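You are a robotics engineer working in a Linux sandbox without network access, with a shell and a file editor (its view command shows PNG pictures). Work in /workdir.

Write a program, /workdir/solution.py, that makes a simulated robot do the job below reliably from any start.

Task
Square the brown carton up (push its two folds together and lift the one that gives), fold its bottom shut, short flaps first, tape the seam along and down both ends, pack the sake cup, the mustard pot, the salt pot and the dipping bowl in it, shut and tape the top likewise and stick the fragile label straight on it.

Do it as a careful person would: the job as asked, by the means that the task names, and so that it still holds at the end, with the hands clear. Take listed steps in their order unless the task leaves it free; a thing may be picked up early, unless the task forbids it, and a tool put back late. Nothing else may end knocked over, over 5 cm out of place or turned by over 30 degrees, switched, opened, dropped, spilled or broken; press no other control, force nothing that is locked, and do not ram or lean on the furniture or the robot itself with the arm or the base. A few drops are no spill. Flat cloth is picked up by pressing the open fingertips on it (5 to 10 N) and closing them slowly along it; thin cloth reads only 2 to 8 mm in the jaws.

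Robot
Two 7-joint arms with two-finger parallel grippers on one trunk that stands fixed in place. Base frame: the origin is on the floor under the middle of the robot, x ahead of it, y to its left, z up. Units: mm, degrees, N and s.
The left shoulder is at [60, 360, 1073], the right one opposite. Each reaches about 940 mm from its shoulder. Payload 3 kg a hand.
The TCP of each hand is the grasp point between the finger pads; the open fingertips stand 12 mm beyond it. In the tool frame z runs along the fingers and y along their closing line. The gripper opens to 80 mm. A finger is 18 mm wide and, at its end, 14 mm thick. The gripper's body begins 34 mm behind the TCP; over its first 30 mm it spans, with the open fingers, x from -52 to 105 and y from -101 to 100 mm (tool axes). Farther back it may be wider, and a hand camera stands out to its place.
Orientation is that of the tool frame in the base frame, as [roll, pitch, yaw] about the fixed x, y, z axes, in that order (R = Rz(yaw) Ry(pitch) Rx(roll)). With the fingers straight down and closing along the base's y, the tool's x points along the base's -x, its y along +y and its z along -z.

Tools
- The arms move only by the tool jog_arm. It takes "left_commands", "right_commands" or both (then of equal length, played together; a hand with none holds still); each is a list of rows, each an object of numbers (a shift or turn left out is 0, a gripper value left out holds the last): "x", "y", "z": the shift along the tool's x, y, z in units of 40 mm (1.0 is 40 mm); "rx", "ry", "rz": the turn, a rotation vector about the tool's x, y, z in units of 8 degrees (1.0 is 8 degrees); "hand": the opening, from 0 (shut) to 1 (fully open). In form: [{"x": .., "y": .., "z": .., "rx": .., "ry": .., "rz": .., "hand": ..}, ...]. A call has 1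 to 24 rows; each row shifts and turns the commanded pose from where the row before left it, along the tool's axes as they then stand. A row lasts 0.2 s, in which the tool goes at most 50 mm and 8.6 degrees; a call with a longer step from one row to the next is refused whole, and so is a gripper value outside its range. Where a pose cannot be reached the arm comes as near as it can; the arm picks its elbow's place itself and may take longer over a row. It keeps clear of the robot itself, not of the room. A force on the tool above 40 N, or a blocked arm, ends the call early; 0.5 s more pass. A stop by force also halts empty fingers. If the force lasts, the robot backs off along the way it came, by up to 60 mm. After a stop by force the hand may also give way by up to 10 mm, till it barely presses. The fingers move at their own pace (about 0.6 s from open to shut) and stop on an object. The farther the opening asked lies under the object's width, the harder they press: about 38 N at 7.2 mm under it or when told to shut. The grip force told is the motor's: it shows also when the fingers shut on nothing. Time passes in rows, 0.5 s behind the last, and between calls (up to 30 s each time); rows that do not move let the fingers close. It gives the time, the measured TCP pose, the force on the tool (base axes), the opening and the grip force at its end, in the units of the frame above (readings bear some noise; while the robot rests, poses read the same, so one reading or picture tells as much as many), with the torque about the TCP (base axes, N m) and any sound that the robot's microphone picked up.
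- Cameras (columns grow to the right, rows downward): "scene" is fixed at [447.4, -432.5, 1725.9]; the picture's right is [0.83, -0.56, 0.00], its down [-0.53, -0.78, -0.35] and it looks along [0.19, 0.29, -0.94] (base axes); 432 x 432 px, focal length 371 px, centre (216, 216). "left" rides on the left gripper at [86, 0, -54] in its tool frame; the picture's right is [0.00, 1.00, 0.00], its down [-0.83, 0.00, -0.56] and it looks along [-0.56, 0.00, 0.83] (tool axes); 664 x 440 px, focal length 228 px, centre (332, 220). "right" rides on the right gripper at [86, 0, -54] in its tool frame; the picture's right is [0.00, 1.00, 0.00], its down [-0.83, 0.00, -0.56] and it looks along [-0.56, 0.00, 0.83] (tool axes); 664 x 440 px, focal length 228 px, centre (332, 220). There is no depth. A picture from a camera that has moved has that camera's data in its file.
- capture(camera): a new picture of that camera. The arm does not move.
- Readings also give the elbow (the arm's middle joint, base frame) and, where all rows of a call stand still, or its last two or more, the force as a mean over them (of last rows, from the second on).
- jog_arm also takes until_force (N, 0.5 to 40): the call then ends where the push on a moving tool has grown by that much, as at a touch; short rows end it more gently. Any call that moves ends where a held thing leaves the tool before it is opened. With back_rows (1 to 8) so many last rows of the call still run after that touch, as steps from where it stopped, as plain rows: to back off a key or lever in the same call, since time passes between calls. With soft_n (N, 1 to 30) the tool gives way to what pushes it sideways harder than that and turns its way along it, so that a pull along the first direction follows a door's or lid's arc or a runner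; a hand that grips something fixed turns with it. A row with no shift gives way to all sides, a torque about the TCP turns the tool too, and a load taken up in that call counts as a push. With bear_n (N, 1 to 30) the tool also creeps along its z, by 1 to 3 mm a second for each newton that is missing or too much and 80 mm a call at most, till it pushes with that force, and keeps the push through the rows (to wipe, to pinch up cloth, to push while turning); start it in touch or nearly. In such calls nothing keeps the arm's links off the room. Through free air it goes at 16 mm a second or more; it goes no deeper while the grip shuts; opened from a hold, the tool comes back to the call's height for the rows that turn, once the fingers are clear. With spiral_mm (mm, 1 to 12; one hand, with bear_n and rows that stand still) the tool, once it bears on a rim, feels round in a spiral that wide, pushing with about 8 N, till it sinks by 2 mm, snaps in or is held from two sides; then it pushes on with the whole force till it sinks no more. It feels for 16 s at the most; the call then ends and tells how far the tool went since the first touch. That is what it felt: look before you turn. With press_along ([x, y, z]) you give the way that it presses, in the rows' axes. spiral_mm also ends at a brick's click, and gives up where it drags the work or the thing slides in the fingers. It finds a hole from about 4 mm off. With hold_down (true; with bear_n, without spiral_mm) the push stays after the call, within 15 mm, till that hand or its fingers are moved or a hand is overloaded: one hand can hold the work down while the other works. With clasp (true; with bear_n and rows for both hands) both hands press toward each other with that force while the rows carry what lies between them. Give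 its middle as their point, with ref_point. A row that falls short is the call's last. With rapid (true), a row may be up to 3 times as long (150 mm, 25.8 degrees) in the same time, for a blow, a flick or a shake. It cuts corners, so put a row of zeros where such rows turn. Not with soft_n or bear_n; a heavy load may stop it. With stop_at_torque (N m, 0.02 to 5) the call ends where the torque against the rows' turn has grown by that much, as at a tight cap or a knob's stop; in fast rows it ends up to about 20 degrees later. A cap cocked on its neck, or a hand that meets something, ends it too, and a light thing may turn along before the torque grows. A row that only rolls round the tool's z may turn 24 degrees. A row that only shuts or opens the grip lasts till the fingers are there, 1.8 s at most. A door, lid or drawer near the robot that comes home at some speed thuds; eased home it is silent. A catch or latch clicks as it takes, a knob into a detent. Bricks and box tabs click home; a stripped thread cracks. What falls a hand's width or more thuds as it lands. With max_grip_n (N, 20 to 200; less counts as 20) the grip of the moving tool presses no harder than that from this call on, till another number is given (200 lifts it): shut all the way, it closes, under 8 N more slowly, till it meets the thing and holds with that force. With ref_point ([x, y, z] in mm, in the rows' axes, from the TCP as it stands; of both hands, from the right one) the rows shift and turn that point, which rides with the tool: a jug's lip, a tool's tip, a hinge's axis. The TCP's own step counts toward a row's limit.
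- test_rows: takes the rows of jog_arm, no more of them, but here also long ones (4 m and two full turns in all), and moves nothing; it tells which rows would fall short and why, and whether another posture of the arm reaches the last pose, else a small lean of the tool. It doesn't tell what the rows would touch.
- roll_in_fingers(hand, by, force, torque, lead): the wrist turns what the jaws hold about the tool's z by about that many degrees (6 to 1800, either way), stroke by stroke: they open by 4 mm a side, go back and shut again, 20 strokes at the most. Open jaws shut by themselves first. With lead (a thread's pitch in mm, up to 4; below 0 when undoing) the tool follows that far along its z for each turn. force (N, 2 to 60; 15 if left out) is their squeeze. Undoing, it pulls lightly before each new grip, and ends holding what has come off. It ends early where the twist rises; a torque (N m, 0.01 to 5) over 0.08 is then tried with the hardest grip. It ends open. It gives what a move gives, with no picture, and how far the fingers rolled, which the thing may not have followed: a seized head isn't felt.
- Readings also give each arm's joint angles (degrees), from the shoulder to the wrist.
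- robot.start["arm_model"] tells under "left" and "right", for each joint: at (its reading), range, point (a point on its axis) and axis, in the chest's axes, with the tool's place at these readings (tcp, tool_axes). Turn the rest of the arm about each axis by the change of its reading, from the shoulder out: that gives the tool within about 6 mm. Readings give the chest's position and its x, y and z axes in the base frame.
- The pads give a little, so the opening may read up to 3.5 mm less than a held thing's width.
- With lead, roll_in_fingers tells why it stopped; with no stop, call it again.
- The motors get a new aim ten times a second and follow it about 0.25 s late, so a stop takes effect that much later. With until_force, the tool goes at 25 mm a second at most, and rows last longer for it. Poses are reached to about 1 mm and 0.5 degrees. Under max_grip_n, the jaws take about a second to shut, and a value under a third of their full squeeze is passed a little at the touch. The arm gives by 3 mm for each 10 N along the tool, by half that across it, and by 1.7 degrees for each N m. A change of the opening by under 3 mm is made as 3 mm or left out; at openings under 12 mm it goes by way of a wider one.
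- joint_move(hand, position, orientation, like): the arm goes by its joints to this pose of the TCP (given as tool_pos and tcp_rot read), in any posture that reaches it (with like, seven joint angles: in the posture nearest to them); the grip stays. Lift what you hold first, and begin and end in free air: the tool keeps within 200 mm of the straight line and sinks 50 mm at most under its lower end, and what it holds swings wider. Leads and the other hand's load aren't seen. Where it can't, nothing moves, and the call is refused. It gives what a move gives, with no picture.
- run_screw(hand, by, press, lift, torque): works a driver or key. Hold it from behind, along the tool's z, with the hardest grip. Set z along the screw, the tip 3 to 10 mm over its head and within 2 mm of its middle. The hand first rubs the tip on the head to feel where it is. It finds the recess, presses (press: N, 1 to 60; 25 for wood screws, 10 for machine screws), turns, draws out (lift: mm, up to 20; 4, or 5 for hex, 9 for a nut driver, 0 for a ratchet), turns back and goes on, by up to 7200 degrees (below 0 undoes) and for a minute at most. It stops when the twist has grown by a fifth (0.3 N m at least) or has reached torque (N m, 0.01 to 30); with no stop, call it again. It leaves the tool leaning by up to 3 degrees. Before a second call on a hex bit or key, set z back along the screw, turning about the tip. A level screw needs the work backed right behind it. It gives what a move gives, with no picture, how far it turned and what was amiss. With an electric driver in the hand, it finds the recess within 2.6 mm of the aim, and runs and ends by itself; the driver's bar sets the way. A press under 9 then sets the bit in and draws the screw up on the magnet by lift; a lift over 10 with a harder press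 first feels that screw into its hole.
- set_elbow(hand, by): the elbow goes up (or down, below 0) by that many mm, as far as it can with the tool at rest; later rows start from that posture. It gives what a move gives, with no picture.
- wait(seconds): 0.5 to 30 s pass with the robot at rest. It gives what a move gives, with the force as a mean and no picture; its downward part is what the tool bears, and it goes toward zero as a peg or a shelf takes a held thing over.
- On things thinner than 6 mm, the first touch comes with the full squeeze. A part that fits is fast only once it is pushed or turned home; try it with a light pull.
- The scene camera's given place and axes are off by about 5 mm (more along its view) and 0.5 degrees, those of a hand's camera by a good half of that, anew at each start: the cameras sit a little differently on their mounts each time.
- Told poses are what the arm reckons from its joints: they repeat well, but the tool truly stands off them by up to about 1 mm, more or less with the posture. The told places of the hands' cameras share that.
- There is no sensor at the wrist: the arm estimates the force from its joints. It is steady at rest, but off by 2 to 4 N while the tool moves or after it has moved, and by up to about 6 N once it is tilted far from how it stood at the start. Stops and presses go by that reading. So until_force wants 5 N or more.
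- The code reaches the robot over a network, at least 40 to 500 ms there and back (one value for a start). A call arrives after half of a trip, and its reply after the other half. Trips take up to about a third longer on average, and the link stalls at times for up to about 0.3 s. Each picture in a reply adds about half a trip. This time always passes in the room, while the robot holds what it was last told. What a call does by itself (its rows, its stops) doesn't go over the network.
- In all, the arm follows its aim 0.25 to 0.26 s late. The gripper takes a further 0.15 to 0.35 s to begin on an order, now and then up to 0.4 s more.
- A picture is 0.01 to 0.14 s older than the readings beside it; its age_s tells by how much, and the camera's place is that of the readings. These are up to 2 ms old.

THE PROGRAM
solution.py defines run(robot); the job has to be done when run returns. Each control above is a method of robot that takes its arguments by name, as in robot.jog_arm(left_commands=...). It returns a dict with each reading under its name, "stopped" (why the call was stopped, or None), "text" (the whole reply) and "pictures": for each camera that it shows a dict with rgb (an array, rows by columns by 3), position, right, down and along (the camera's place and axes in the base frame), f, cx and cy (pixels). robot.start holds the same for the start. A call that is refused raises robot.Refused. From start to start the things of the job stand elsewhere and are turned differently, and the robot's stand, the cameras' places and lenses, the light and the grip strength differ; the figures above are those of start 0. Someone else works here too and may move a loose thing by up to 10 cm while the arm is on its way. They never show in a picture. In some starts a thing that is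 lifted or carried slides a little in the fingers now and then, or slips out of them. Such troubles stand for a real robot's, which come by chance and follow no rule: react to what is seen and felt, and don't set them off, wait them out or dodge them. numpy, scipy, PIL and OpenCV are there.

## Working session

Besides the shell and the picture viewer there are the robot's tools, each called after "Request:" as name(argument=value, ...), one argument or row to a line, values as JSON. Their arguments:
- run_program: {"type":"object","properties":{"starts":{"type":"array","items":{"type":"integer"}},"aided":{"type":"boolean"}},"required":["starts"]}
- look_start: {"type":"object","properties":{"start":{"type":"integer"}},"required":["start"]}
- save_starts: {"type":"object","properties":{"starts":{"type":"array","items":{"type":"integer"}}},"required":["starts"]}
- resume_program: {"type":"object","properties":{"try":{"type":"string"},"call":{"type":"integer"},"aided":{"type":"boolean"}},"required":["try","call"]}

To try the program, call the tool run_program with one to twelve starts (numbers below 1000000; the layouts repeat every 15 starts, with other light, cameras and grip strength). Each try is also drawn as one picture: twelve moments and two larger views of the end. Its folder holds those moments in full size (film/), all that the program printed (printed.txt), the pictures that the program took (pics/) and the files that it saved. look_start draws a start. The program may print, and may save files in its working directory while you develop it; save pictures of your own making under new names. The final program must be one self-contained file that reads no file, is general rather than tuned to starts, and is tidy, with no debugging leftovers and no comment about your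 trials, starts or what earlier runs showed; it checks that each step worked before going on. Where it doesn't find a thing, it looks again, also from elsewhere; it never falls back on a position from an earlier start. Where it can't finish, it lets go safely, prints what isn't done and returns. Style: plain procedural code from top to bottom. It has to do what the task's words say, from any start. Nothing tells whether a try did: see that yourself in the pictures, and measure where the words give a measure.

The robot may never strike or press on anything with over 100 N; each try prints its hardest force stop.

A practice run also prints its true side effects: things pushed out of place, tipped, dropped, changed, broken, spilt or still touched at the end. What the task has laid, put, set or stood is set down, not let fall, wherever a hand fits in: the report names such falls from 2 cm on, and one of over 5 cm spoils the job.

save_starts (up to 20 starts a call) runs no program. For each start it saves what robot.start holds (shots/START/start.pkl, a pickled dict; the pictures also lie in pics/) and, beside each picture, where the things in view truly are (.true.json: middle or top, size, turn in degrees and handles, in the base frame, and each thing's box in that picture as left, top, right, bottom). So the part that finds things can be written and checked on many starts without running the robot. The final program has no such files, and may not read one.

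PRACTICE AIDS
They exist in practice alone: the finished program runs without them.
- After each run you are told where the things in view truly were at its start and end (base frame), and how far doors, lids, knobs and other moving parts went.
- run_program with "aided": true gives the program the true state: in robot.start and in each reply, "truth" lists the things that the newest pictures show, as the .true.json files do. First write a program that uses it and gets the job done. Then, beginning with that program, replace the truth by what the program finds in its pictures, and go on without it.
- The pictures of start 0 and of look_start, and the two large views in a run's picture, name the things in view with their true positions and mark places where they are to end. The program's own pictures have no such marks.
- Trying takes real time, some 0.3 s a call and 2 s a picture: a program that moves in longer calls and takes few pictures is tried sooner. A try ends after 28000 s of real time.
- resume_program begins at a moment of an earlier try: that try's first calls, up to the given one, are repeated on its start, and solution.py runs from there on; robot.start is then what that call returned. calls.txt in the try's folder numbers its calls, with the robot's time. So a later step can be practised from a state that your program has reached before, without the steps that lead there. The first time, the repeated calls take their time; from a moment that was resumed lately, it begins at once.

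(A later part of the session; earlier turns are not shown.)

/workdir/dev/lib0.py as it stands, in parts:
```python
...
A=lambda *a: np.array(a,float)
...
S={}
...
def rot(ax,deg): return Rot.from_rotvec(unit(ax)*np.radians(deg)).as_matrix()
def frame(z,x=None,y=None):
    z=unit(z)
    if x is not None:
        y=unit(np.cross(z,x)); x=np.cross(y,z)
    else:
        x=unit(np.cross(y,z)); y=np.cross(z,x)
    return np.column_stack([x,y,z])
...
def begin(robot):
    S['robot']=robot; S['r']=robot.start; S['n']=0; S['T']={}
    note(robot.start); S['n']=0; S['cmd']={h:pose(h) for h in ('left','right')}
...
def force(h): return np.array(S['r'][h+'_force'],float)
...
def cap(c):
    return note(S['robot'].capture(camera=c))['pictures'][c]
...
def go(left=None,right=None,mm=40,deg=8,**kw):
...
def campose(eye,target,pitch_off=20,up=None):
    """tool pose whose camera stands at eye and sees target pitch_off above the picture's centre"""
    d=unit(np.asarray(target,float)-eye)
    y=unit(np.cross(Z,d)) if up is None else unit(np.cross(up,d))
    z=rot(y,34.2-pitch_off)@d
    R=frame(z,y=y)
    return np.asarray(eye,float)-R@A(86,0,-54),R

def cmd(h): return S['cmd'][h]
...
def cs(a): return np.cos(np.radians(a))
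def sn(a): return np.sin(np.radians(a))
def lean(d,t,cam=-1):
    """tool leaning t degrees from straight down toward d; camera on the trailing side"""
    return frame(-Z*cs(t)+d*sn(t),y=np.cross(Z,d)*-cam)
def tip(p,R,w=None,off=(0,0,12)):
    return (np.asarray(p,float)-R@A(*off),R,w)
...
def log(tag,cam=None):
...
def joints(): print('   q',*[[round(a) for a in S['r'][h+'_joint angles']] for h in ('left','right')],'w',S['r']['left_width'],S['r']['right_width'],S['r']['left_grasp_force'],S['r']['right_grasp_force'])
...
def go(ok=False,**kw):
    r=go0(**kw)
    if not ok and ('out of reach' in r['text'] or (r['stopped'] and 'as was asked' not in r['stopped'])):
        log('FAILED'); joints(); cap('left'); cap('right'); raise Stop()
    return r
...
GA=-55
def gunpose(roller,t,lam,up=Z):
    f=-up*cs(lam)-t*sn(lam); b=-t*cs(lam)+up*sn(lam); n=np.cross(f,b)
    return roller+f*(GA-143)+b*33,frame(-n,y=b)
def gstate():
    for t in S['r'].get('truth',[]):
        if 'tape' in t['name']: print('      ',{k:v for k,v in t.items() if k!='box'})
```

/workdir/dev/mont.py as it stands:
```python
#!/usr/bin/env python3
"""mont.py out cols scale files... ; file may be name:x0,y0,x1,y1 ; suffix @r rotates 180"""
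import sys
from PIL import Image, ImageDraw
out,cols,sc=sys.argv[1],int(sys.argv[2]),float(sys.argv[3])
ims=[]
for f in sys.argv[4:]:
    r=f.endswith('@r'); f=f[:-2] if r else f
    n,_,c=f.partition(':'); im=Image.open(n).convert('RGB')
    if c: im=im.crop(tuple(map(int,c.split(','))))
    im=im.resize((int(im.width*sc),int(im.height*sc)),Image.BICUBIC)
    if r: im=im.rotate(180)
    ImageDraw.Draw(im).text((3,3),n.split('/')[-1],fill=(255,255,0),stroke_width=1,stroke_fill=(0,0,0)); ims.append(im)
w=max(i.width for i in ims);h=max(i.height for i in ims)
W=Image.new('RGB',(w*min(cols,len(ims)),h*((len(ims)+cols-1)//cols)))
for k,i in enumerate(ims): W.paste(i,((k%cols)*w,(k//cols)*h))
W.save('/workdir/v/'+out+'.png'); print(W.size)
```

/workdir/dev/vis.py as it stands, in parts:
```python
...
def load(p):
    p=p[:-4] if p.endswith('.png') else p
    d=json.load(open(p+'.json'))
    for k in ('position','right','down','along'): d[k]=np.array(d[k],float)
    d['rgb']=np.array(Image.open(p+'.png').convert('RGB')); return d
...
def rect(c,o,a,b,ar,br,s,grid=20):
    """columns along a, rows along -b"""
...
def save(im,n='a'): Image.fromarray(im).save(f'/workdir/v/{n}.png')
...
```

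Request:
resume_program(
  try="021_start13",
  call=50,
  aided=true,
)

```text
start 13: the program ran to its end; ended at 293 s after 38 calls; force stops 0; side effects: pk carton back bottom is still touched; pk carton front bottom is still touched; pk gun is still touched; picture: runs/024_start13/film.png
truly, at the start (base frame, mm): brown carton middle [731.0, -73.0, 742.0], turned -93.0 degrees; sake cup middle [625.0, 235.0, 760.0], turned 134.0 degrees; brown carton inside top [686.0, -71.0, 818.0], turned -93.0 degrees; mustard pot middle [718.0, 243.0, 761.0], turned -49.0 degrees; salt pot middle [894.0, 91.0, 759.0], turned -24.0 degrees; dipping bowl middle [649.0, 121.0, 757.0], turned 172.0 degrees; fragile label middle [862.0, 282.0, 815.0], turned -81.0 degrees; brown carton back bottom flap middle [634.0, -218.0, 751.0], turned to 0.0 degrees (shut 90.0, open 0.0); brown carton front bottom flap middle [642.0, -68.0, 742.0], turned to 0.0 degrees (shut 90.0, open 0.0); brown carton left bottom flap middle [648.0, -39.0, 748.0], turned to 0.0 degrees (shut 90.0, open 0.0); brown carton back wall middle [723.0, -223.0, 751.0], turned to 178.0 degrees (shut 90.0, open 0.0); brown carton left wall middle [733.0, -43.0, 748.0], turned to 2.0 degrees (shut 90.0, open 0.0); brown carton back top flap middle [811.0, -228.0, 751.0], turned to 0.0 degrees (shut 90.0, open 0.0); label feeder middle [887.0, 286.0, 777.0], turned -81.0 degrees; brown carton left top flap middle [817.0, -48.0, 748.0], turned to 0.0 degrees (shut 90.0, open 0.0); brown carton front top flap middle [820.0, -78.0, 742.0], turned to 0.0 degrees (shut 90.0, open 0.0)
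truly, at the end (base frame, mm): brown carton middle [662.0, -173.0, 866.0], turned -20.0 degrees; sake cup middle [625.0, 235.0, 760.0], turned 134.0 degrees; brown carton inside top [688.0, -100.0, 911.0], turned -20.0 degrees; mustard pot middle [718.0, 243.0, 761.0], turned -49.0 degrees; salt pot middle [894.0, 91.0, 759.0], turned -24.0 degrees; dipping bowl middle [649.0, 121.0, 757.0], turned 172.0 degrees; fragile label middle [862.0, 282.0, 815.0], turned -81.0 degrees; brown carton left bottom flap middle [626.0, -80.0, 913.0], turned to 90.0 degrees (shut 90.0, open 0.0); brown carton front bottom flap middle [675.0, -137.0, 917.0], turned to 90.3 degrees (shut 90.0, open 0.0); brown carton back bottom flap middle [707.0, -66.0, 917.0], turned to 90.3 degrees (shut 90.0, open 0.0); brown carton left wall middle [591.0, -65.0, 866.0], turned to 87.4 degrees (shut 90.0, open 0.0); red tape gun middle [867.0, -169.0, 1091.0], turned -27.0 degrees; brown carton back wall middle [720.0, -30.0, 866.0], turned to 92.6 degrees (shut 90.0, open 0.0); brown carton right bottom flap middle [756.0, -123.0, 913.0], turned to 90.0 degrees (shut 90.0, open 0.0); brown carton left top flap middle [591.0, -65.0, 782.0], turned to -0.0 degrees (shut 90.0, open 0.0); brown carton right wall middle [792.0, -137.0, 866.0], turned to 87.4 degrees (shut 90.0, open 0.0)
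truly, parts that move: brown carton back bottom flap turns from 90 (shut) to 0 (open) degrees: 0 at the start, -0.4 to 90.3 on the way, 90.3 at the end; brown carton front bottom flap turns from 90 (shut) to 0 (open) degrees: 0 at the start, 0 to 90.3 on the way, 90.3 at the end; brown carton left bottom flap turns from 90 (shut) to 0 (open) degrees: 0 at the start, 0 to 93.5 on the way, 90 at the end; brown carton back wall turns from 90 (shut) to 0 (open) degrees: 178 at the start, 92.5 to 178 on the way, 92.6 at the end; brown carton left wall turns from 90 (shut) to 0 (open) degrees: 2 at the start, 2 to 87.5 on the way, 87.4 at the end; brown carton back top flap turns from 90 (shut) to 0 (open) degrees: 0 at the start, 0 to 2.1 on the way, 1.6 at the end; brown carton left top flap turns from 90 (shut) to 0 (open) degrees: 0 at the start, 0 to 0 on the way, -0 at the end; brown carton front top flap turns from 90 (shut) to 0 (open) degrees: 0 at the start, -0.8 to 0.5 on the way, 0 at the end
   q [14, 15, 3, 113, 50, 39, -91] [17, 33, -33, 101, 90, 104, 49] w 25.8 60.2 0.1 0.1
6 pinch: L[-2,-2,-3] R[0,-2,0] C[613,-105,866]/-87/90 lb=93 lw=87 rb=95
9 rel: L[-1,-2,-3] R[1,-2,0] C[662,-173,866]/-20/90 lb=93 lw=87 rb=93
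[ 691. -102.  740.] [ 0.93969262 -0.34202014  0.        ]
   q [17, 45, 5, 69, 37, 70, -104] [44, 15, -36, 121, 65, 47, -108] w 70.0 70.4 0.1 0.0
12 ready: L[-1,-1,-1] R[-2,-2,-1] C[662,-173,866]/-20/90 lb=93 lw=87 rb=93
13 0: L[0,1,-2] R[-2,-2,-1] C[662,-173,867]/-20/90 lb=93 lw=87 rb=93
14 20: L[2,4,0] R[-3,-6,0] C[662,-173,866]/-20/90 bb=18 fb=19 lb=92 lw=87 rb=92
15 40: L[2,3,-1] R[-3,-7,0] C[662,-173,866]/-20/90 bb=38 fb=39 lb=90 lw=87 rb=88
16 55: L[1,6,1] R[-5,-8,3] C[662,-173,866]/-20/90 bb=52 fb=52 lb=89 lw=88 rb=89
17 70: L[3,4,3] R[-4,-7,4] C[662,-173,866]/-20/90 bb=65 fb=68 lb=89 lw=88 rb=89
18 85: L[0,5,4] R[-4,-5,5] C[662,-173,866]/-20/90 bb=79 fb=82 lb=90 lw=88 rb=89
19 96: L[1,3,6] R[-4,-6,7] C[662,-173,866]/-20/90 bb=90 fb=90 lb=90 lw=87 rb=90
21 off: L[-1,-2,-3] R[-1,-3,6] C[663,-172,866]/-20/90 bb=53 fb=90 lb=90 lw=87 rb=90
22 55: L[-2,-2,-3] R[-2,-3,7] C[663,-172,866]/-20/90 bb=59 fb=90 lb=90 lw=87 rb=90
23 70: L[-1,-1,0] R[-2,-4,7] C[662,-172,866]/-20/90 bb=72 fb=90 lb=90 lw=87 rb=90
24 80: L[0,-1,0] R[-2,-4,7] C[662,-172,866]/-20/90 bb=80 fb=90 lb=90 lw=87 rb=90
25 90: L[1,-1,0] R[-2,-4,7] C[662,-172,866]/-20/90 bb=88 bt=2 fb=90 lb=90 lw=87 rb=90
26 95: L[-1,0,6] R[-2,-4,7] C[662,-172,866]/-20/90 bb=90 bt=2 fb=90 lb=90 lw=87 rb=90
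   q [31, 31, 8, 105, 54, 20, -82] [43, 26, -29, 112, 73, 44, -108] w 20.1 70.4 0.6 0.1
28 right off: L[-3,0,8] R[0,-1,0] C[662,-173,866]/-20/90 bb=90 bt=2 fb=90 lb=90 lw=87 rb=90
29 s: L[-3,0,8] R[0,-1,0] C[662,-173,866]/-20/90 bb=90 bt=2 fb=90 lb=90 lw=87 rb=90
   q [31, 31, 8, 105, 54, 20, -82] [20, 65, -43, 79, 48, 55, -35] w 20.1 22.1 0.5 42.6
   q [31, 31, 8, 105, 54, 20, -82] [20, 41, -26, 77, 113, 78, 61] w 20.1 22.1 0.4 43.2
36 gun: L[-2,-2,7] R[-3,-4,-9] C[662,-173,866]/-20/90 bb=90 bt=2 fb=90 rb=90
       {'name': 'red tape gun', 'centre': [867.0, -169.0, 1090.0], 'size': [307.0, 125.0, 58.0], 'yaw': -26.0, 'tilt': 89, 'foot_top_z': [932.0, 1249.0], 'handles': [[843.0, -160.0, 1182.0]]}
37 s: L[-2,-2,7] R[-3,-4,-9] C[662,-173,866]/-20/90 bb=90 bt=2 fb=90 rb=90
       {'name': 'red tape gun', 'centre': [867.0, -169.0, 1090.0], 'size': [307.0, 125.0, 58.0], 'yaw': -26.0, 'tilt': 89, 'foot_top_z': [932.0, 1249.0], 'handles': [[843.0, -160.0, 1182.0]]}
```

```bash
cd /workdir/dev; tail -4 ../runs/024*/calls.txt; ls ../runs/024*/pics | tail -8; cat > e13.py <<'E'
def run(robot):
    begin(robot); cap('scene')
    C=A(691,-101.5,740); U=rot(Z,-20)@X; W=np.cross(Z,U); H=179.5
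    L=lambda a,b,c: C+U*a+W*b+Z*(H+c)
    G=lambda u,z,lam: gunpose(L(u,0,z),-U,lam)
    go(right=G(140,-52,5),mm=15); log('low'); f0=force('right')
    for u in (126,122,120,118,116): go(right=G(u,-52,5),mm=4); log(f'u{u}')
    log('p','scene'); gstate()
    for z in (-40,-20,0): go(right=G(117,z,5),mm=5); log(f'z{z}')
    for a in (30,60,90): go(right=G(108.5+9*cs(a),9*sn(a),5+a/9),mm=3); log(f'a{a}')
    for u in (90,60,30,0): go(right=G(u,9,15),mm=6); log(f'u{u}')
    log('p','scene'); gstate(); cap('left'); cap('right')
    p,R=cmd('left'); go(left=(p+Z*15,R),mm=5); log('left up','left')
    go(left=(p+Z*80+W*80,R),mm=15); log('left up','left'); print([t['name'] for t in S['r']['truth']])
E
./mk lib0.py e13.py
```

```text
85 291.7 s jog_arm
86 291.9 s capture
87 292.2 s capture
88 292.5 s capture
108_scene.json
108_scene.png
116_right.json
116_right.png
117_scene.json
117_scene.png
118_left.json
118_left.png
built
```

View /workdir/runs/024_start13/film.png

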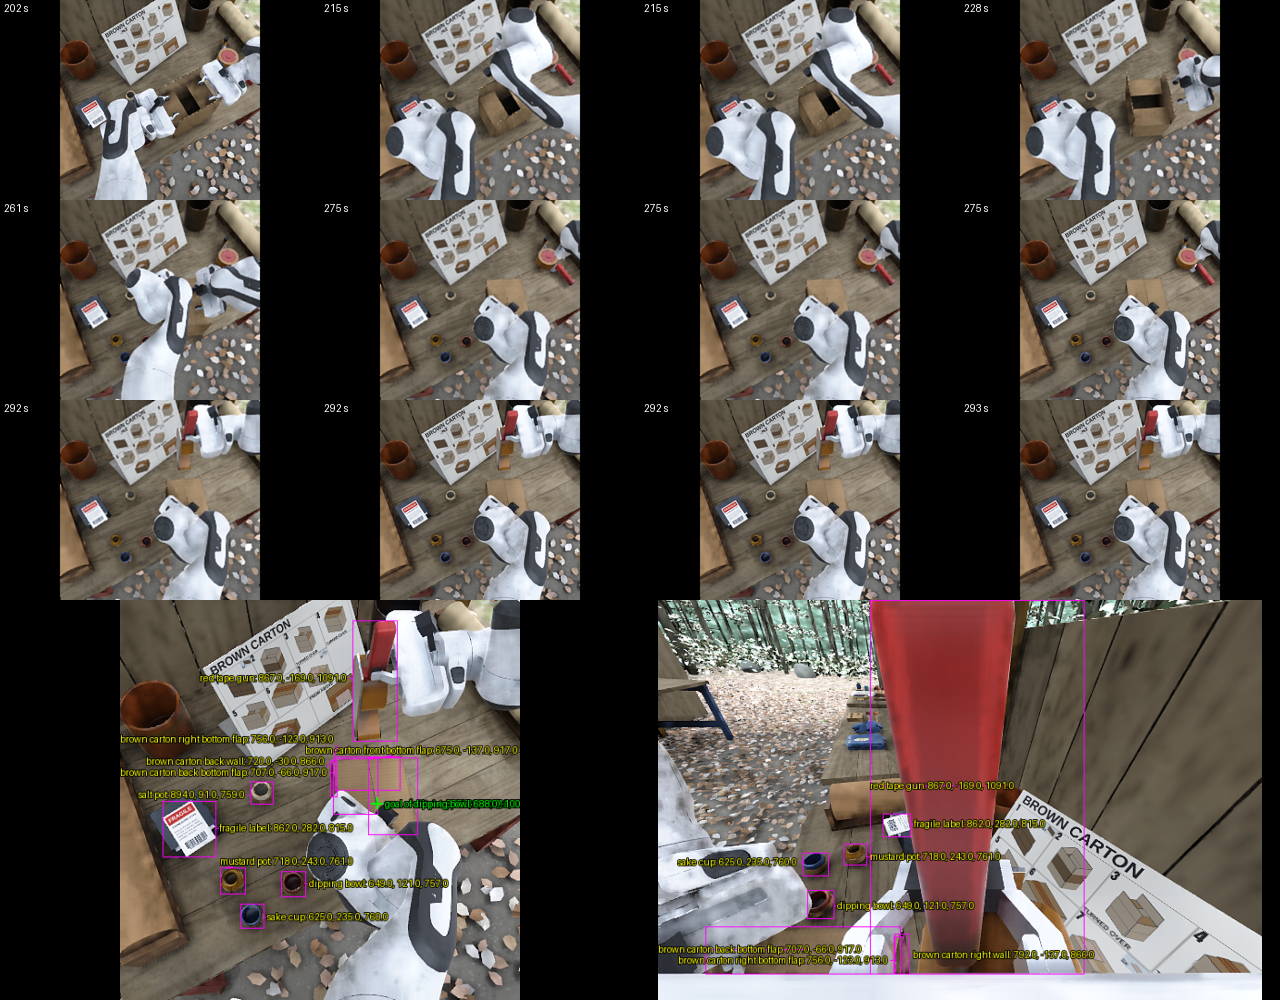

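Request:
resume_program(
  try="024_start13",
  call=85,
  aided=true,
)

```text
start 13: the program ran to its end; ended at 321 s after 25 calls; force stops 0; side effects: pk gun is still touched; picture: runs/025_start13/film.png
truly, at the start (base frame, mm): brown carton middle [731.0, -73.0, 742.0], turned -93.0 degrees; sake cup middle [625.0, 235.0, 760.0], turned 134.0 degrees; brown carton inside top [686.0, -71.0, 818.0], turned -93.0 degrees; mustard pot middle [718.0, 243.0, 761.0], turned -49.0 degrees; salt pot middle [894.0, 91.0, 759.0], turned -24.0 degrees; dipping bowl middle [649.0, 121.0, 757.0], turned 172.0 degrees; fragile label middle [862.0, 282.0, 815.0], turned -81.0 degrees; brown carton back bottom flap middle [634.0, -218.0, 751.0], turned to 0.0 degrees (shut 90.0, open 0.0); brown carton front bottom flap middle [642.0, -68.0, 742.0], turned to 0.0 degrees (shut 90.0, open 0.0); brown carton left bottom flap middle [648.0, -39.0, 748.0], turned to 0.0 degrees (shut 90.0, open 0.0); brown carton back wall middle [723.0, -223.0, 751.0], turned to 178.0 degrees (shut 90.0, open 0.0); brown carton left wall middle [733.0, -43.0, 748.0], turned to 2.0 degrees (shut 90.0, open 0.0); brown carton back top flap middle [811.0, -228.0, 751.0], turned to 0.0 degrees (shut 90.0, open 0.0); label feeder middle [887.0, 286.0, 777.0], turned -81.0 degrees; brown carton left top flap middle [817.0, -48.0, 748.0], turned to 0.0 degrees (shut 90.0, open 0.0); brown carton front top flap middle [820.0, -78.0, 742.0], turned to 0.0 degrees (shut 90.0, open 0.0)
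truly, at the end (base frame, mm): brown carton middle [662.0, -173.0, 866.0], turned -20.0 degrees; sake cup middle [625.0, 235.0, 760.0], turned 134.0 degrees; brown carton inside top [688.0, -100.0, 911.0], turned -20.0 degrees; mustard pot middle [718.0, 243.0, 761.0], turned -49.0 degrees; salt pot middle [894.0, 91.0, 759.0], turned -24.0 degrees; dipping bowl middle [649.0, 121.0, 757.0], turned 172.0 degrees; fragile label middle [862.0, 282.0, 815.0], turned -81.0 degrees; red tape gun middle [701.0, -106.0, 1080.0], turned -21.0 degrees; brown carton back bottom flap middle [707.0, -66.0, 917.0], turned to 90.3 degrees (shut 90.0, open 0.0); brown carton left bottom flap middle [626.0, -80.0, 913.0], turned to 90.0 degrees (shut 90.0, open 0.0); brown carton back wall middle [720.0, -30.0, 866.0], turned to 92.6 degrees (shut 90.0, open 0.0); brown carton front bottom flap middle [675.0, -137.0, 917.0], turned to 90.3 degrees (shut 90.0, open 0.0); brown carton left wall middle [591.0, -65.0, 866.0], turned to 87.4 degrees (shut 90.0, open 0.0); brown carton back top flap middle [720.0, -31.0, 778.0], turned to 1.5 degrees (shut 90.0, open 0.0); brown carton left top flap middle [591.0, -65.0, 782.0], turned to -0.0 degrees (shut 90.0, open 0.0); label feeder middle [887.0, 286.0, 777.0], turned -81.0 degrees
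truly, parts that move: brown carton back bottom flap turns from 90 (shut) to 0 (open) degrees: 0 at the start, -0.4 to 90.3 on the way, 90.3 at the end; brown carton front bottom flap turns from 90 (shut) to 0 (open) degrees: 0 at the start, 0 to 90.3 on the way, 90.3 at the end; brown carton left bottom flap turns from 90 (shut) to 0 (open) degrees: 0 at the start, 0 to 93.5 on the way, 90 at the end; brown carton back wall turns from 90 (shut) to 0 (open) degrees: 178 at the start, 92.5 to 178 on the way, 92.6 at the end; brown carton left wall turns from 90 (shut) to 0 (open) degrees: 2 at the start, 2 to 87.5 on the way, 87.4 at the end; brown carton back top flap turns from 90 (shut) to 0 (open) degrees: 0 at the start, 0 to 2.1 on the way, 1.5 at the end; brown carton left top flap turns from 90 (shut) to 0 (open) degrees: 0 at the start, 0 to 0 on the way, -0 at the end; brown carton front top flap turns from 90 (shut) to 0 (open) degrees: 0 at the start, -0.8 to 0.5 on the way, 0 at the end
2 low: L[-2,-1,7] R[-4,-3,-7] C[662,-173,866]/-20/90 bb=90 fb=90 lb=90 lw=87 rb=90
3 u126: L[-2,-1,7] R[-4,-3,-7] C[662,-173,866]/-20/90 bb=90 fb=90 lb=90 lw=87 rb=90
4 u122: L[-2,-1,7] R[-3,-2,-7] C[662,-173,866]/-20/90 bb=90 fb=90 lb=90 lw=87 rb=90
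5 u120: L[-3,-1,7] R[-2,-3,-8] C[662,-173,866]/-20/90 bb=90 fb=90 lb=90 lw=87 rb=90
6 u118: L[-3,-1,7] R[-1,-4,-7] C[662,-173,866]/-20/90 bb=90 fb=90 lb=90 lw=87 rb=90
7 u116: L[-3,-1,7] R[0,-4,-8] C[662,-173,866]/-20/90 bb=90 fb=90 lb=90 lw=87 rb=90 heard: rip
8 p: L[-3,-1,7] R[0,-4,-8] C[662,-173,866]/-20/90 bb=90 fb=90 lb=90 lw=87 rb=90
       {'name': 'red tape gun', 'centre': [836.0, -157.0, 1014.0], 'size': [307.0, 125.0, 58.0], 'yaw': -23.0, 'tilt': 90, 'foot_top_z': [855.0, 1174.0], 'handles': [[811.0, -147.0, 1105.0]]}
9 z-40: L[-3,-1,7] R[-1,-4,-8] C[662,-173,866]/-20/90 bb=90 fb=90 lb=90 lw=87 rb=90
10 z-20: L[-3,-1,7] R[-2,-4,-9] C[662,-173,866]/-20/90 bb=90 fb=90 lb=90 lw=87 rb=90 heard: rip
11 z0: L[-3,-1,7] R[-2,-5,-5] C[662,-173,866]/-20/90 bb=90 fb=90 lb=90 lw=87 rb=90 heard: rip
12 a30: L[-3,-1,7] R[-3,-3,-7] C[662,-173,866]/-20/90 bb=90 fb=90 lb=90 lw=87 rb=90 heard: rip
13 a60: L[-2,-1,7] R[-3,-4,-8] C[662,-173,866]/-20/90 bb=90 fb=90 lb=90 lw=87 rb=90
14 a90: L[-2,-1,7] R[-4,-3,-5] C[662,-173,866]/-20/90 bb=90 fb=90 lb=90 lw=87 rb=90
15 u90: L[-2,-2,6] R[-4,-2,-4] C[662,-173,866]/-20/90 bb=90 fb=90 lb=90 lw=87 rb=90
16 u60: L[-2,-1,7] R[-5,-3,-6] C[662,-173,866]/-20/90 bb=90 fb=90 lb=90 lw=87 rb=90 heard: rip
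17 u30: L[-2,-1,7] R[-4,-3,-5] C[662,-173,866]/-20/90 bb=90 fb=90 lb=90 lw=87 rb=90 heard: rip
18 u0: L[-2,-1,6] R[-4,-3,-5] C[662,-173,866]/-20/90 bb=90 fb=90 lb=90 lw=87 rb=90 heard: rip
19 p: L[-2,-1,6] R[-4,-3,-5] C[662,-173,866]/-20/90 bb=90 fb=90 lb=90 lw=87 rb=90
       {'name': 'red tape gun', 'centre': [700.0, -106.0, 1080.0], 'size': [307.0, 125.0, 58.0], 'yaw': -21.0, 'tilt': 90, 'foot_top_z': [916.0, 1245.0], 'handles': [[662.0, -92.0, 1166.0]]}
23 left up: L[-1,-2,-3] R[-4,-3,-4] C[662,-173,866]/-20/90 bb=90 fb=90 lb=90 lw=87
25 left up: L[-1,-1,-3] R[-5,-3,-3] C[662,-173,866]/-20/90 bb=90 fb=90 lb=90 lw=87
['brown carton', 'sake cup', 'brown carton inside', 'mustard pot', 'salt pot', 'dipping bowl', 'fragile label', 'red tape gun', 'brown carton back bottom flap', 'brown carton left bottom flap', 'brown carton back wall', 'brown carton front bottom flap', 'brown carton left wall', 'brown carton back top flap', 'brown carton left top flap', 'brown carton right top flap']
```

```bash
cd /workdir/dev; d=$(ls -d ../runs/025*); ls $d/pics/*.png; python3 mont.py a 2 1.0 $(ls $d/pics/*scene.png | tail -1) $(ls $d/pics/*left.png); tail -8 $d/calls.txt; python3 - <<'E'
import glob
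print(glob.glob('/workdir/v/*'))
E
```

```text
../runs/025_start13/pics/117_scene.png
../runs/025_start13/pics/124_scene.png
../runs/025_start13/pics/136_scene.png
../runs/025_start13/pics/137_left.png
../runs/025_start13/pics/138_right.png
../runs/025_start13/pics/140_left.png
../runs/025_start13/pics/142_left.png
(1328, 880)
103 316.1 s jog_arm
104 316.3 s capture
105 316.6 s capture
106 317.0 s capture
107 318.4 s jog_arm
108 318.6 s capture
109 320.8 s jog_arm
110 321.0 s capture
['/workdir/v/scenes0.png', '/workdir/v/a.png', '/workdir/v/lay.png', '/workdir/v/scenes2.png', '/workdir/v/scenes1.png', '/workdir/v/b.png']
```

View /workdir/v/a.png

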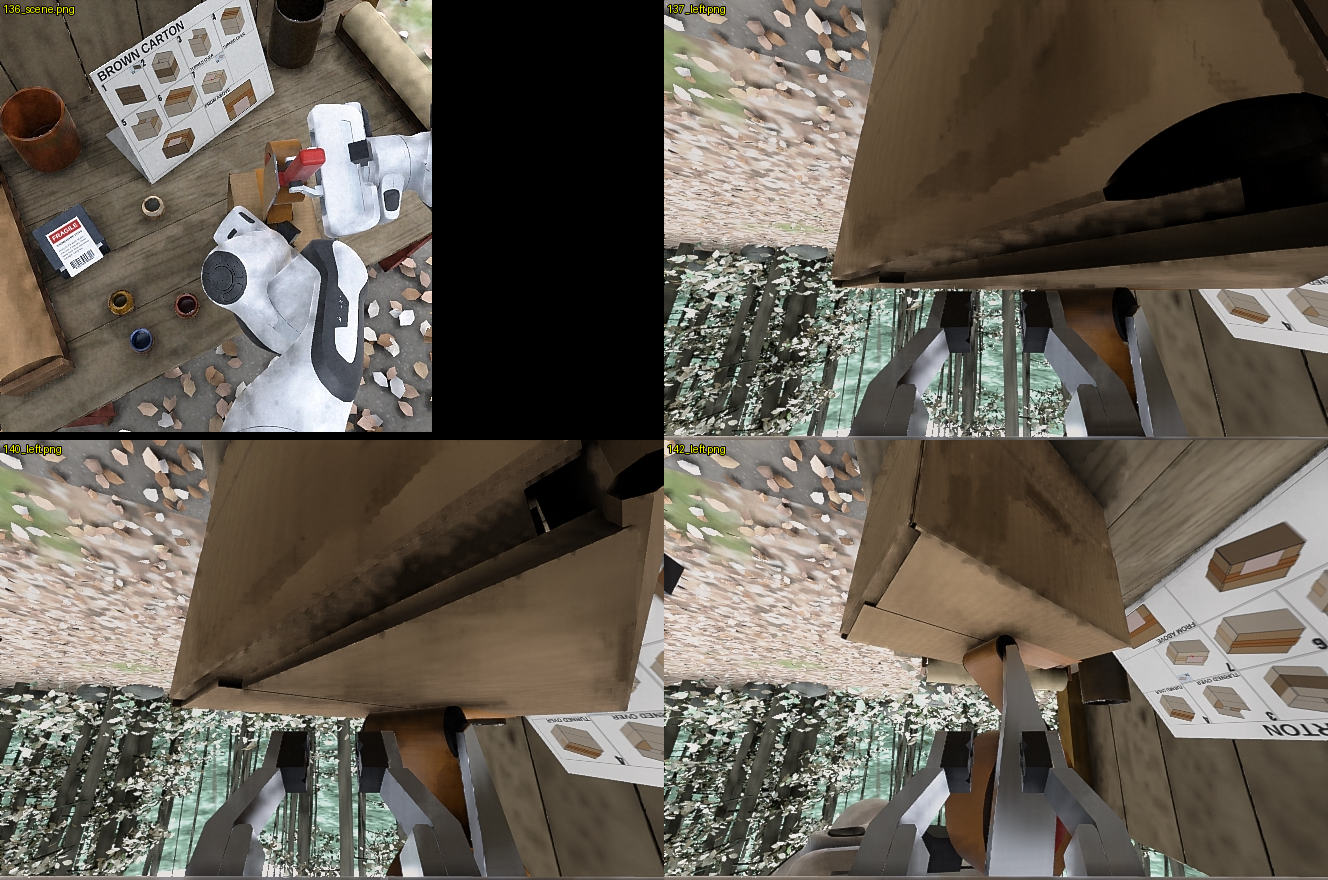

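```bash
cd /workdir/dev; cat > e14.py <<'E'
def run(robot):
    begin(robot); cap('scene')
    C=A(691,-101.5,740); U=rot(Z,-20)@X; W=np.cross(Z,U); H=179.5
    L=lambda a,b,c: C+U*a+W*b+Z*(H+c)
    G=lambda u,z,lam: gunpose(L(u,0,z),-U,lam)
    R=lean(-W,30)
    go(left=tip(L(0,58,30),R,70,off=(9,0,12)),mm=15); go(left=tip(L(0,58,-4),R,70,off=(9,0,12)),mm=5); log('hold'); joints()
    for u,l in ((-40,30),(-80,45),(-108.5,55)): go(right=G(u,9,l),mm=10,deg=3); log(f'u{u}')
    joints()
    for a in (30,60,90): go(right=G(-108.5-9*sn(a),9*cs(a),55+a/18),mm=3); log(f'a{a}')
    for z in (-20,-40,-55): go(right=G(-117,z,60),mm=5); log(f'z{z}')
    joints(); log('p','scene'); gstate()
    for l in (55,50,45,40,35,30,25): go(right=G(-117-max(0,42-l)*.45,-55,l),mm=6); log(f'l{l}')
    log('p','scene'); gstate(); cap('right')
    for u in (-130,-140,-160): go(right=G(u,-55,25),mm=6); log(f'u{u}')
    log('p','scene'); cap('right')
E
./mk lib0.py e14.py
```

```text
built
```

Request:
resume_program(
  try="025_start13",
  call=109,
  aided=true,
)

```text
start 13: the program ran to its end; ended at 356 s after 27 calls; force stops 0; side effects: pk carton back bottom is still touched; pk gun is still touched; picture: runs/026_start13/film.png
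truly, at the start (base frame, mm): brown carton middle [731.0, -73.0, 742.0], turned -93.0 degrees; sake cup middle [625.0, 235.0, 760.0], turned 134.0 degrees; brown carton inside top [686.0, -71.0, 818.0], turned -93.0 degrees; mustard pot middle [718.0, 243.0, 761.0], turned -49.0 degrees; salt pot middle [894.0, 91.0, 759.0], turned -24.0 degrees; dipping bowl middle [649.0, 121.0, 757.0], turned 172.0 degrees; fragile label middle [862.0, 282.0, 815.0], turned -81.0 degrees; brown carton back bottom flap middle [634.0, -218.0, 751.0], turned to 0.0 degrees (shut 90.0, open 0.0); brown carton front bottom flap middle [642.0, -68.0, 742.0], turned to 0.0 degrees (shut 90.0, open 0.0); brown carton left bottom flap middle [648.0, -39.0, 748.0], turned to 0.0 degrees (shut 90.0, open 0.0); brown carton back wall middle [723.0, -223.0, 751.0], turned to 178.0 degrees (shut 90.0, open 0.0); brown carton left wall middle [733.0, -43.0, 748.0], turned to 2.0 degrees (shut 90.0, open 0.0); brown carton back top flap middle [811.0, -228.0, 751.0], turned to 0.0 degrees (shut 90.0, open 0.0); label feeder middle [887.0, 286.0, 777.0], turned -81.0 degrees; brown carton left top flap middle [817.0, -48.0, 748.0], turned to 0.0 degrees (shut 90.0, open 0.0); brown carton front top flap middle [820.0, -78.0, 742.0], turned to 0.0 degrees (shut 90.0, open 0.0)
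truly, at the end (base frame, mm): brown carton middle [665.0, -173.0, 866.0], turned -19.0 degrees; sake cup middle [625.0, 235.0, 760.0], turned 134.0 degrees; mustard pot middle [718.0, 243.0, 761.0], turned -49.0 degrees; salt pot middle [894.0, 91.0, 759.0], turned -24.0 degrees; dipping bowl middle [649.0, 121.0, 757.0], turned 172.0 degrees; fragile label middle [862.0, 282.0, 815.0], turned -81.0 degrees; brown carton back bottom flap middle [709.0, -66.0, 917.0], turned to 90.3 degrees (shut 90.0, open 0.0); brown carton back wall middle [721.0, -30.0, 866.0], turned to 92.5 degrees (shut 90.0, open 0.0); red tape gun middle [525.0, -44.0, 1015.0], turned -21.0 degrees; brown carton right bottom flap middle [758.0, -123.0, 913.0], turned to 90.0 degrees (shut 90.0, open 0.0); brown carton left bottom flap middle [627.0, -81.0, 913.0], turned to 90.0 degrees (shut 90.0, open 0.0); brown carton front bottom flap middle [677.0, -137.0, 917.0], turned to 90.2 degrees (shut 90.0, open 0.0); brown carton right wall middle [794.0, -137.0, 866.0], turned to 87.5 degrees (shut 90.0, open 0.0); brown carton left wall middle [592.0, -66.0, 866.0], turned to 87.4 degrees (shut 90.0, open 0.0); brown carton left top flap middle [592.0, -66.0, 782.0], turned to -0.0 degrees (shut 90.0, open 0.0); carton leaflet middle [1106.0, -112.0, 873.0], turned -75.0 degrees
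truly, parts that move: brown carton back bottom flap turns from 90 (shut) to 0 (open) degrees: 0 at the start, 0 to 90.3 on the way, 90.3 at the end; brown carton front bottom flap turns from 90 (shut) to 0 (open) degrees: 0 at the start, 0 to 90.3 on the way, 90.2 at the end; brown carton left bottom flap turns from 90 (shut) to 0 (open) degrees: 0 at the start, 0 to 90 on the way, 90 at the end; brown carton back wall turns from 90 (shut) to 0 (open) degrees: 178 at the start, 92.5 to 178 on the way, 92.5 at the end; brown carton left wall turns from 90 (shut) to 0 (open) degrees: 2 at the start, 2 to 87.4 on the way, 87.4 at the end; brown carton back top flap turns from 90 (shut) to 0 (open) degrees: 0 at the start, 0 to 1.5 on the way, 1.4 at the end; brown carton left top flap turns from 90 (shut) to 0 (open) degrees: 0 at the start, 0 to 0 on the way, -0 at the end; brown carton front top flap turns from 90 (shut) to 0 (open) degrees: 0 at the start, 0 to 0 on the way, 0 at the end
=90 fb=90 lb=90 lw=87
   q [24, 48, 4, 70, 31, 62, -98] [35, 12, -25, 119, 114, 70, 33] w 69.7 22.1 0.3 42.9
4 u-40: L[-1,-1,4] R[-4,-4,-3] C[662,-173,866]/-20/90 bb=90 fb=90 lb=90 lw=87 heard: rip, rip
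5 u-80: L[-1,-1,4] R[-4,-4,-6] C[662,-173,866]/-20/90 bb=90 fb=90 lb=90 lw=87 heard: rip
6 u-108.5: L[-1,-1,4] R[-7,-1,-4] C[662,-173,866]/-20/90 bb=90 fb=90 lb=90 lw=87 heard: rip
   q [24, 48, 4, 70, 31, 62, -98] [43, -10, -13, 151, 132, 60, -29] w 69.7 21.8 0.2 43.0
7 a30: L[-1,0,4] R[-5,-2,-9] C[662,-173,866]/-20/90 bb=90 fb=90 lb=90 lw=87
8 a60: L[-1,0,4] R[-6,-4,-9] C[662,-173,866]/-20/90 bb=90 fb=90 lb=90 lw=87
9 a90: L[-1,-1,4] R[-7,-3,-7] C[662,-173,866]/-20/90 bb=90 fb=90 lb=90 lw=87
10 z-20: L[1,-2,4] R[-7,-3,-9] C[663,-173,866]/-20/90 bb=90 fb=90 lb=90 lw=87 heard: rip
11 z-40: L[1,-2,4] R[-9,-2,-8] C[663,-173,866]/-19/90 bb=90 fb=90 lb=90 lw=87
12 z-55: L[2,-2,4] R[-8,-2,-9] C[664,-173,866]/-19/90 bb=90 fb=90 lb=90 lw=87
   q [24, 48, 4, 70, 31, 62, -98] [42, 1, -12, 154, 138, 71, -43] w 69.7 22.1 0.1 43.5
13 p: L[2,-2,4] R[-8,-2,-9] C[664,-173,866]/-19/90 bb=90 fb=90 lb=90 lw=87
       {'name': 'red tape gun', 'centre': [487.0, -31.0, 978.0], 'size': [307.0, 125.0, 58.0], 'yaw': -21.0, 'tilt': 90, 'foot_top_z': [846.0, 1110.0], 'handles': [[404.0, 1.0, 1011.0]]}
14 l55: L[1,-2,4] R[-6,-1,-10] C[664,-173,866]/-19/90 bb=90 fb=90 lb=90 lw=87 rb=90
15 l50: L[2,-2,4] R[-7,-2,-9] C[664,-173,866]/-19/90 bb=90 fb=90 lb=90 lw=87 rb=90
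16 l45: L[2,-2,4] R[-6,-3,-9] C[664,-173,866]/-19/90 bb=90 fb=90 lb=90 lw=87 rb=90
17 l40: L[2,-2,4] R[-8,-2,-9] C[664,-173,866]/-19/90 bb=90 fb=90 lb=90 lw=87 rb=90 heard: snap
18 l35: L[1,-2,4] R[-6,-2,-10] C[664,-173,866]/-19/90 bb=90 fb=90 lb=90 lw=87 rb=90
19 l30: L[2,-2,4] R[-9,-2,-7] C[664,-173,866]/-19/90 bb=90 fb=90 lb=90 lw=87 rb=90
20 l25: L[3,-2,3] R[-10,-1,-4] C[665,-173,866]/-19/90 bb=90 fb=90 lb=90 lw=87 rb=90
21 p: L[3,-2,3] R[-10,-1,-4] C[665,-173,866]/-19/90 bb=90 fb=90 lb=90 lw=87 rb=90
       {'name': 'red tape gun', 'centre': [556.0, -55.0, 1017.0], 'size': [307.0, 125.0, 58.0], 'yaw': -21.0, 'tilt': 89, 'foot_top_z': [851.0, 1182.0], 'handles': [[506.0, -36.0, 1095.0]]}
23 u-130: L[2,-2,4] R[-4,-2,-8] C[665,-173,866]/-19/90 bb=90 fb=90 lb=90 lw=87 rb=90
24 u-140: L[2,-2,4] R[-4,-3,-8] C[665,-173,866]/-19/90 bb=90 fb=90 lb=90 lw=87 rb=90
25 u-160: L[2,-2,4] R[-4,-4,-8] C[665,-173,866]/-19/90 bb=90 fb=90 lb=90 lw=87 rb=90
26 p: L[2,-2,4] R[-4,-4,-8] C[665,-173,866]/-19/90 bb=90 fb=90 lb=90 lw=87 rb=90
```

```bash
cd /workdir/dev; cat > e15.py <<'E'
def run(robot):
    begin(robot); cap('scene')
    C=A(693,-101.5,740); U=rot(Z,-19)@X; W=np.cross(Z,U); H=179.5
    L=lambda a,b,c: C+U*a+W*b+Z*(H+c)
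    f=rot(Z,1)@X; b=np.cross(Z,f); p=A(821,-478,769)+f*GA-b*17; R=frame(-Z,y=b)
    go(right=[gunpose(L(-160,0,40),-U,20),gunpose(L(-40,-170,40),-U,5),(A(740,-400,1060),frame(-Z+W,y=U+W)),(p+Z*150,R),(p+Z*15,R)],mm=25,deg=6); log('over','right'); gstate()
    go(right=(p-Z*5,R),mm=3,until_force=6); log('down'); print(cmd('right')[0]-p)
    p,R=cmd('right'); go(right=[(p,R,60)]*4+[(p+Z*120,R)],mm=20); log('off','right'); gstate()
    q,Q=cmd('left'); go(left=(q+Z*80+W*80,Q))
    go(right=campose(L(-200,-80,60),L(-100,0,-20))); joints(); cap('right')
    go(right=campose(L(0,-160,160),L(0,0,0))); cap('right')
    go(right=campose(L(190,-130,40),L(200,0,-30))); joints(); cap('right')
E
./mk lib0.py e15.py; tail -3 ../runs/026*/calls.txt
```

```text
built
134 355.3 s jog_arm
135 355.5 s capture
136 355.8 s capture
```

Request:
resume_program(
  try="026_start13",
  call=134,
  aided=true,
)

```text
start 13: the program ran to its end; ended at 383 s after 14 calls; force stops 0; side effects: none; picture: runs/027_start13/film.png
truly, at the start (base frame, mm): brown carton middle [731.0, -73.0, 742.0], turned -93.0 degrees; sake cup middle [625.0, 235.0, 760.0], turned 134.0 degrees; brown carton inside top [686.0, -71.0, 818.0], turned -93.0 degrees; mustard pot middle [718.0, 243.0, 761.0], turned -49.0 degrees; salt pot middle [894.0, 91.0, 759.0], turned -24.0 degrees; dipping bowl middle [649.0, 121.0, 757.0], turned 172.0 degrees; fragile label middle [862.0, 282.0, 815.0], turned -81.0 degrees; brown carton back bottom flap middle [634.0, -218.0, 751.0], turned to 0.0 degrees (shut 90.0, open 0.0); brown carton front bottom flap middle [642.0, -68.0, 742.0], turned to 0.0 degrees (shut 90.0, open 0.0); brown carton left bottom flap middle [648.0, -39.0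, 748.0], turned to 0.0 degrees (shut 90.0, open 0.0); brown carton back wall middle [723.0, -223.0, 751.0], turned to 178.0 degrees (shut 90.0, open 0.0); brown carton left wall middle [733.0, -43.0, 748.0], turned to 2.0 degrees (shut 90.0, open 0.0); brown carton back top flap middle [811.0, -228.0, 751.0], turned to 0.0 degrees (shut 90.0, open 0.0); label feeder middle [887.0, 286.0, 777.0], turned -81.0 degrees; brown carton left top flap middle [817.0, -48.0, 748.0], turned to 0.0 degrees (shut 90.0, open 0.0); brown carton front top flap middle [820.0, -78.0, 742.0], turned to 0.0 degrees (shut 90.0, open 0.0)
truly, at the end (base frame, mm): brown carton middle [664.0, -171.0, 866.0], turned -19.0 degrees; brown carton inside top [689.0, -99.0, 911.0], turned -19.0 degrees; mustard pot middle [718.0, 243.0, 761.0], turned -49.0 degrees; salt pot middle [894.0, 91.0, 759.0], turned -24.0 degrees; fragile label middle [862.0, 282.0, 815.0], turned -81.0 degrees; brown carton back bottom flap middle [708.0, -64.0, 917.0], turned to 90.3 degrees (shut 90.0, open 0.0); brown carton right bottom flap middle [758.0, -121.0, 913.0], turned to 90.0 degrees (shut 90.0, open 0.0); brown carton back wall middle [721.0, -28.0, 866.0], turned to 92.6 degrees (shut 90.0, open 0.0); brown carton right wall middle [793.0, -135.0, 866.0], turned to 87.4 degrees (shut 90.0, open 0.0); brown carton left bottom flap middle [627.0, -79.0, 913.0], turned to 90.0 degrees (shut 90.0, open 0.0); brown carton front bottom flap middle [677.0, -135.0, 917.0], turned to 90.2 degrees (shut 90.0, open 0.0); brown carton left wall middle [591.0, -65.0, 866.0], turned to 87.4 degrees (shut 90.0, open 0.0); brown carton right top flap middle [793.0, -135.0, 782.0], turned to 0.0 degrees (shut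 90.0, open 0.0); brown carton back top flap middle [720.0, -29.0, 778.0], turned to 1.4 degrees (shut 90.0, open 0.0); brown carton left top flap middle [591.0, -65.0, 782.0], turned to -0.0 degrees (shut 90.0, open 0.0); carton leaflet middle [1106.0, -112.0, 873.0], turned -75.0 degrees
truly, parts that move: brown carton back bottom flap turns from 90 (shut) to 0 (open) degrees: 0 at the start, 0 to 90.3 on the way, 90.3 at the end; brown carton front bottom flap turns from 90 (shut) to 0 (open) degrees: 0 at the start, 0 to 90.3 on the way, 90.2 at the end; brown carton left bottom flap turns from 90 (shut) to 0 (open) degrees: 0 at the start, 0 to 90 on the way, 90 at the end; brown carton back wall turns from 90 (shut) to 0 (open) degrees: 178 at the start, 92.5 to 178 on the way, 92.6 at the end; brown carton left wall turns from 90 (shut) to 0 (open) degrees: 2 at the start, 2 to 87.4 on the way, 87.4 at the end; brown carton back top flap turns from 90 (shut) to 0 (open) degrees: 0 at the start, 0 to 1.5 on the way, 1.4 at the end; brown carton left top flap turns from 90 (shut) to 0 (open) degrees: 0 at the start, 0 to 0 on the way, -0 at the end; brown carton front top flap turns from 90 (shut) to 0 (open) degrees: 0 at the start, 0 to 0.5 on the way, 0.5 at the end
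4 over: L[1,-2,4] R[0,0,-2] C[664,-173,866]/-19/90 bb=90 fb=90 lb=90 lw=87 rb=90
       {'name': 'red tape gun', 'centre': [822.0, -479.0, 787.0], 'size': [307.0, 125.0, 58.0], 'yaw': 1.0, 'tilt': 0, 'foot_top_z': [757.0, 817.0], 'handles': [[729.0, -497.0, 787.0]]}
5 down: L[1,-2,4] R[-2,-1,3] C[664,-173,866]/-19/90 bb=90 fb=90 lb=90 lw=87 rb=90
[ 0.  0. -5.]
7 off: L[0,-2,5] R[0,-1,0] C[664,-173,866]/-19/90 bb=90 fb=90 lb=90 lw=87 rb=90
       {'name': 'red tape gun', 'centre': [820.0, -478.0, 769.0], 'size': [307.0, 125.0, 58.0], 'yaw': 1.0, 'tilt': 0, 'foot_top_z': [740.0, 798.0], 'handles': [[727.0, -498.0, 769.0]]}
   q [18, 42, 3, 68, 30, 72, -100] [72, 10, -33, 140, 48, -13, -29] w 69.7 59.8 0.2 0.0
   q [18, 42, 3, 68, 30, 72, -100] [0, 48, 8, 68, 48, 50, -90] w 69.7 59.8 0.1 0.0
```

```bash
cd /workdir/dev; d=$(ls -d ../runs/027*); python3 mont.py a 2 1.0 $(ls $d/pics/*right.png | tail -3 | sed 's/$/@r/'); tail -9 $d/calls.txt
```

```text
(1328, 880)
140 372.7 s jog_arm
141 372.9 s capture
142 374.4 s jog_arm
143 377.7 s jog_arm
144 377.9 s capture
145 380.6 s jog_arm
146 380.8 s capture
147 383.0 s jog_arm
148 383.2 s capture
```

View /workdir/v/a.png

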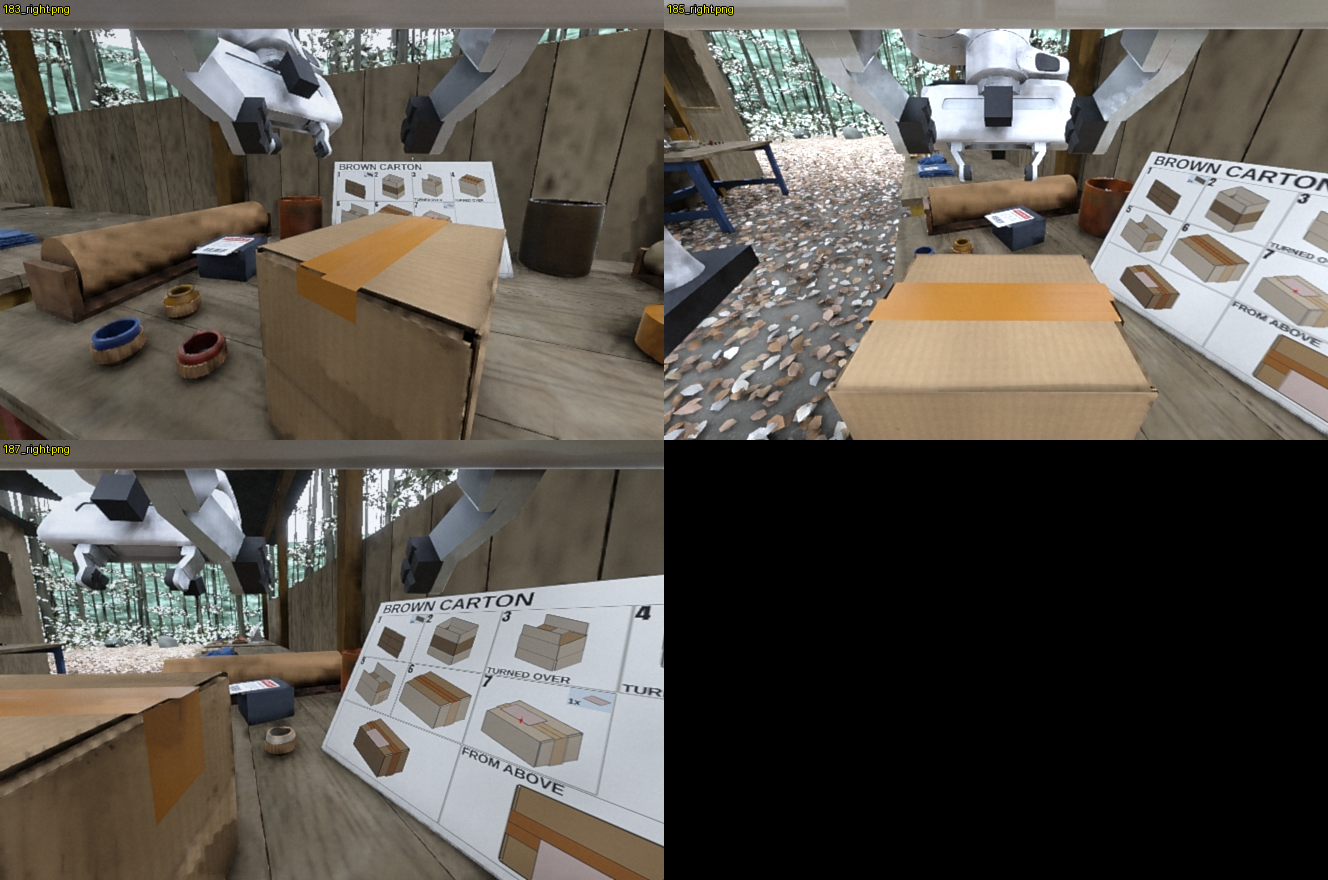

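```bash
cd /workdir/dev; cat > e16.py <<'E'
def run(robot):
    begin(robot); cap('scene')
    C=A(691,-101.5,740); U=rot(Z,-20)@X; W=np.cross(Z,U); H=179.5
    L=lambda a,b,c: C+U*a+W*b+Z*(H+c)
    G=lambda u,z,lam: gunpose(L(u,0,z),-U,lam)
    R=lean(-W,30)
    go(left=tip(L(0,58,30),R,70,off=(9,0,12)),mm=15); go(left=tip(L(0,58,-7),R,70,off=(9,0,12)),mm=5); log('hold')
    go(right=[G(u,9,l) for u,l in ((-40,30),(-80,45),(-108.5,55))],mm=10,deg=3); log('u')
    go(right=[G(-108.5-9*sn(a),9*cs(a),55+a/18) for a in (30,60,90)],mm=3); log('a')
    for z in range(-10,-81,-10): go(right=G(-116,z,60),mm=5); log(f'z{z}')
    joints(); log('p','scene'); gstate()
    for l in (50,46,43,40,37): go(right=G(-116-max(0,42-l)*.45,-80,l),mm=6); log(f'l{l}')
    go(right=G(-160,-80,37),mm=10)
    go(right=gunpose(L(-230,-60,-100),rot(Z,-35)@-U,5),mm=20); cap('right')
E
./mk lib0.py e16.py; python3 - <<'E'
from vis import *
from lib0 import *
c=load('/workdir/runs/027_start13/pics/183_right'); U=rot(Z,-19)@X; W=np.cross(Z,U); C=A(692.5,-99.5,919.5)
a=rect(c,C-U*108.5,-W,Z,(-90,90),(-100,20),3,10)
c=load('/workdir/runs/027_start13/pics/187_right')
b=rect(c,C+U*108.5,W,Z,(-90,90),(-100,20),3,10)
save(np.hstack([a,b]))
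E
```

```text
built
```

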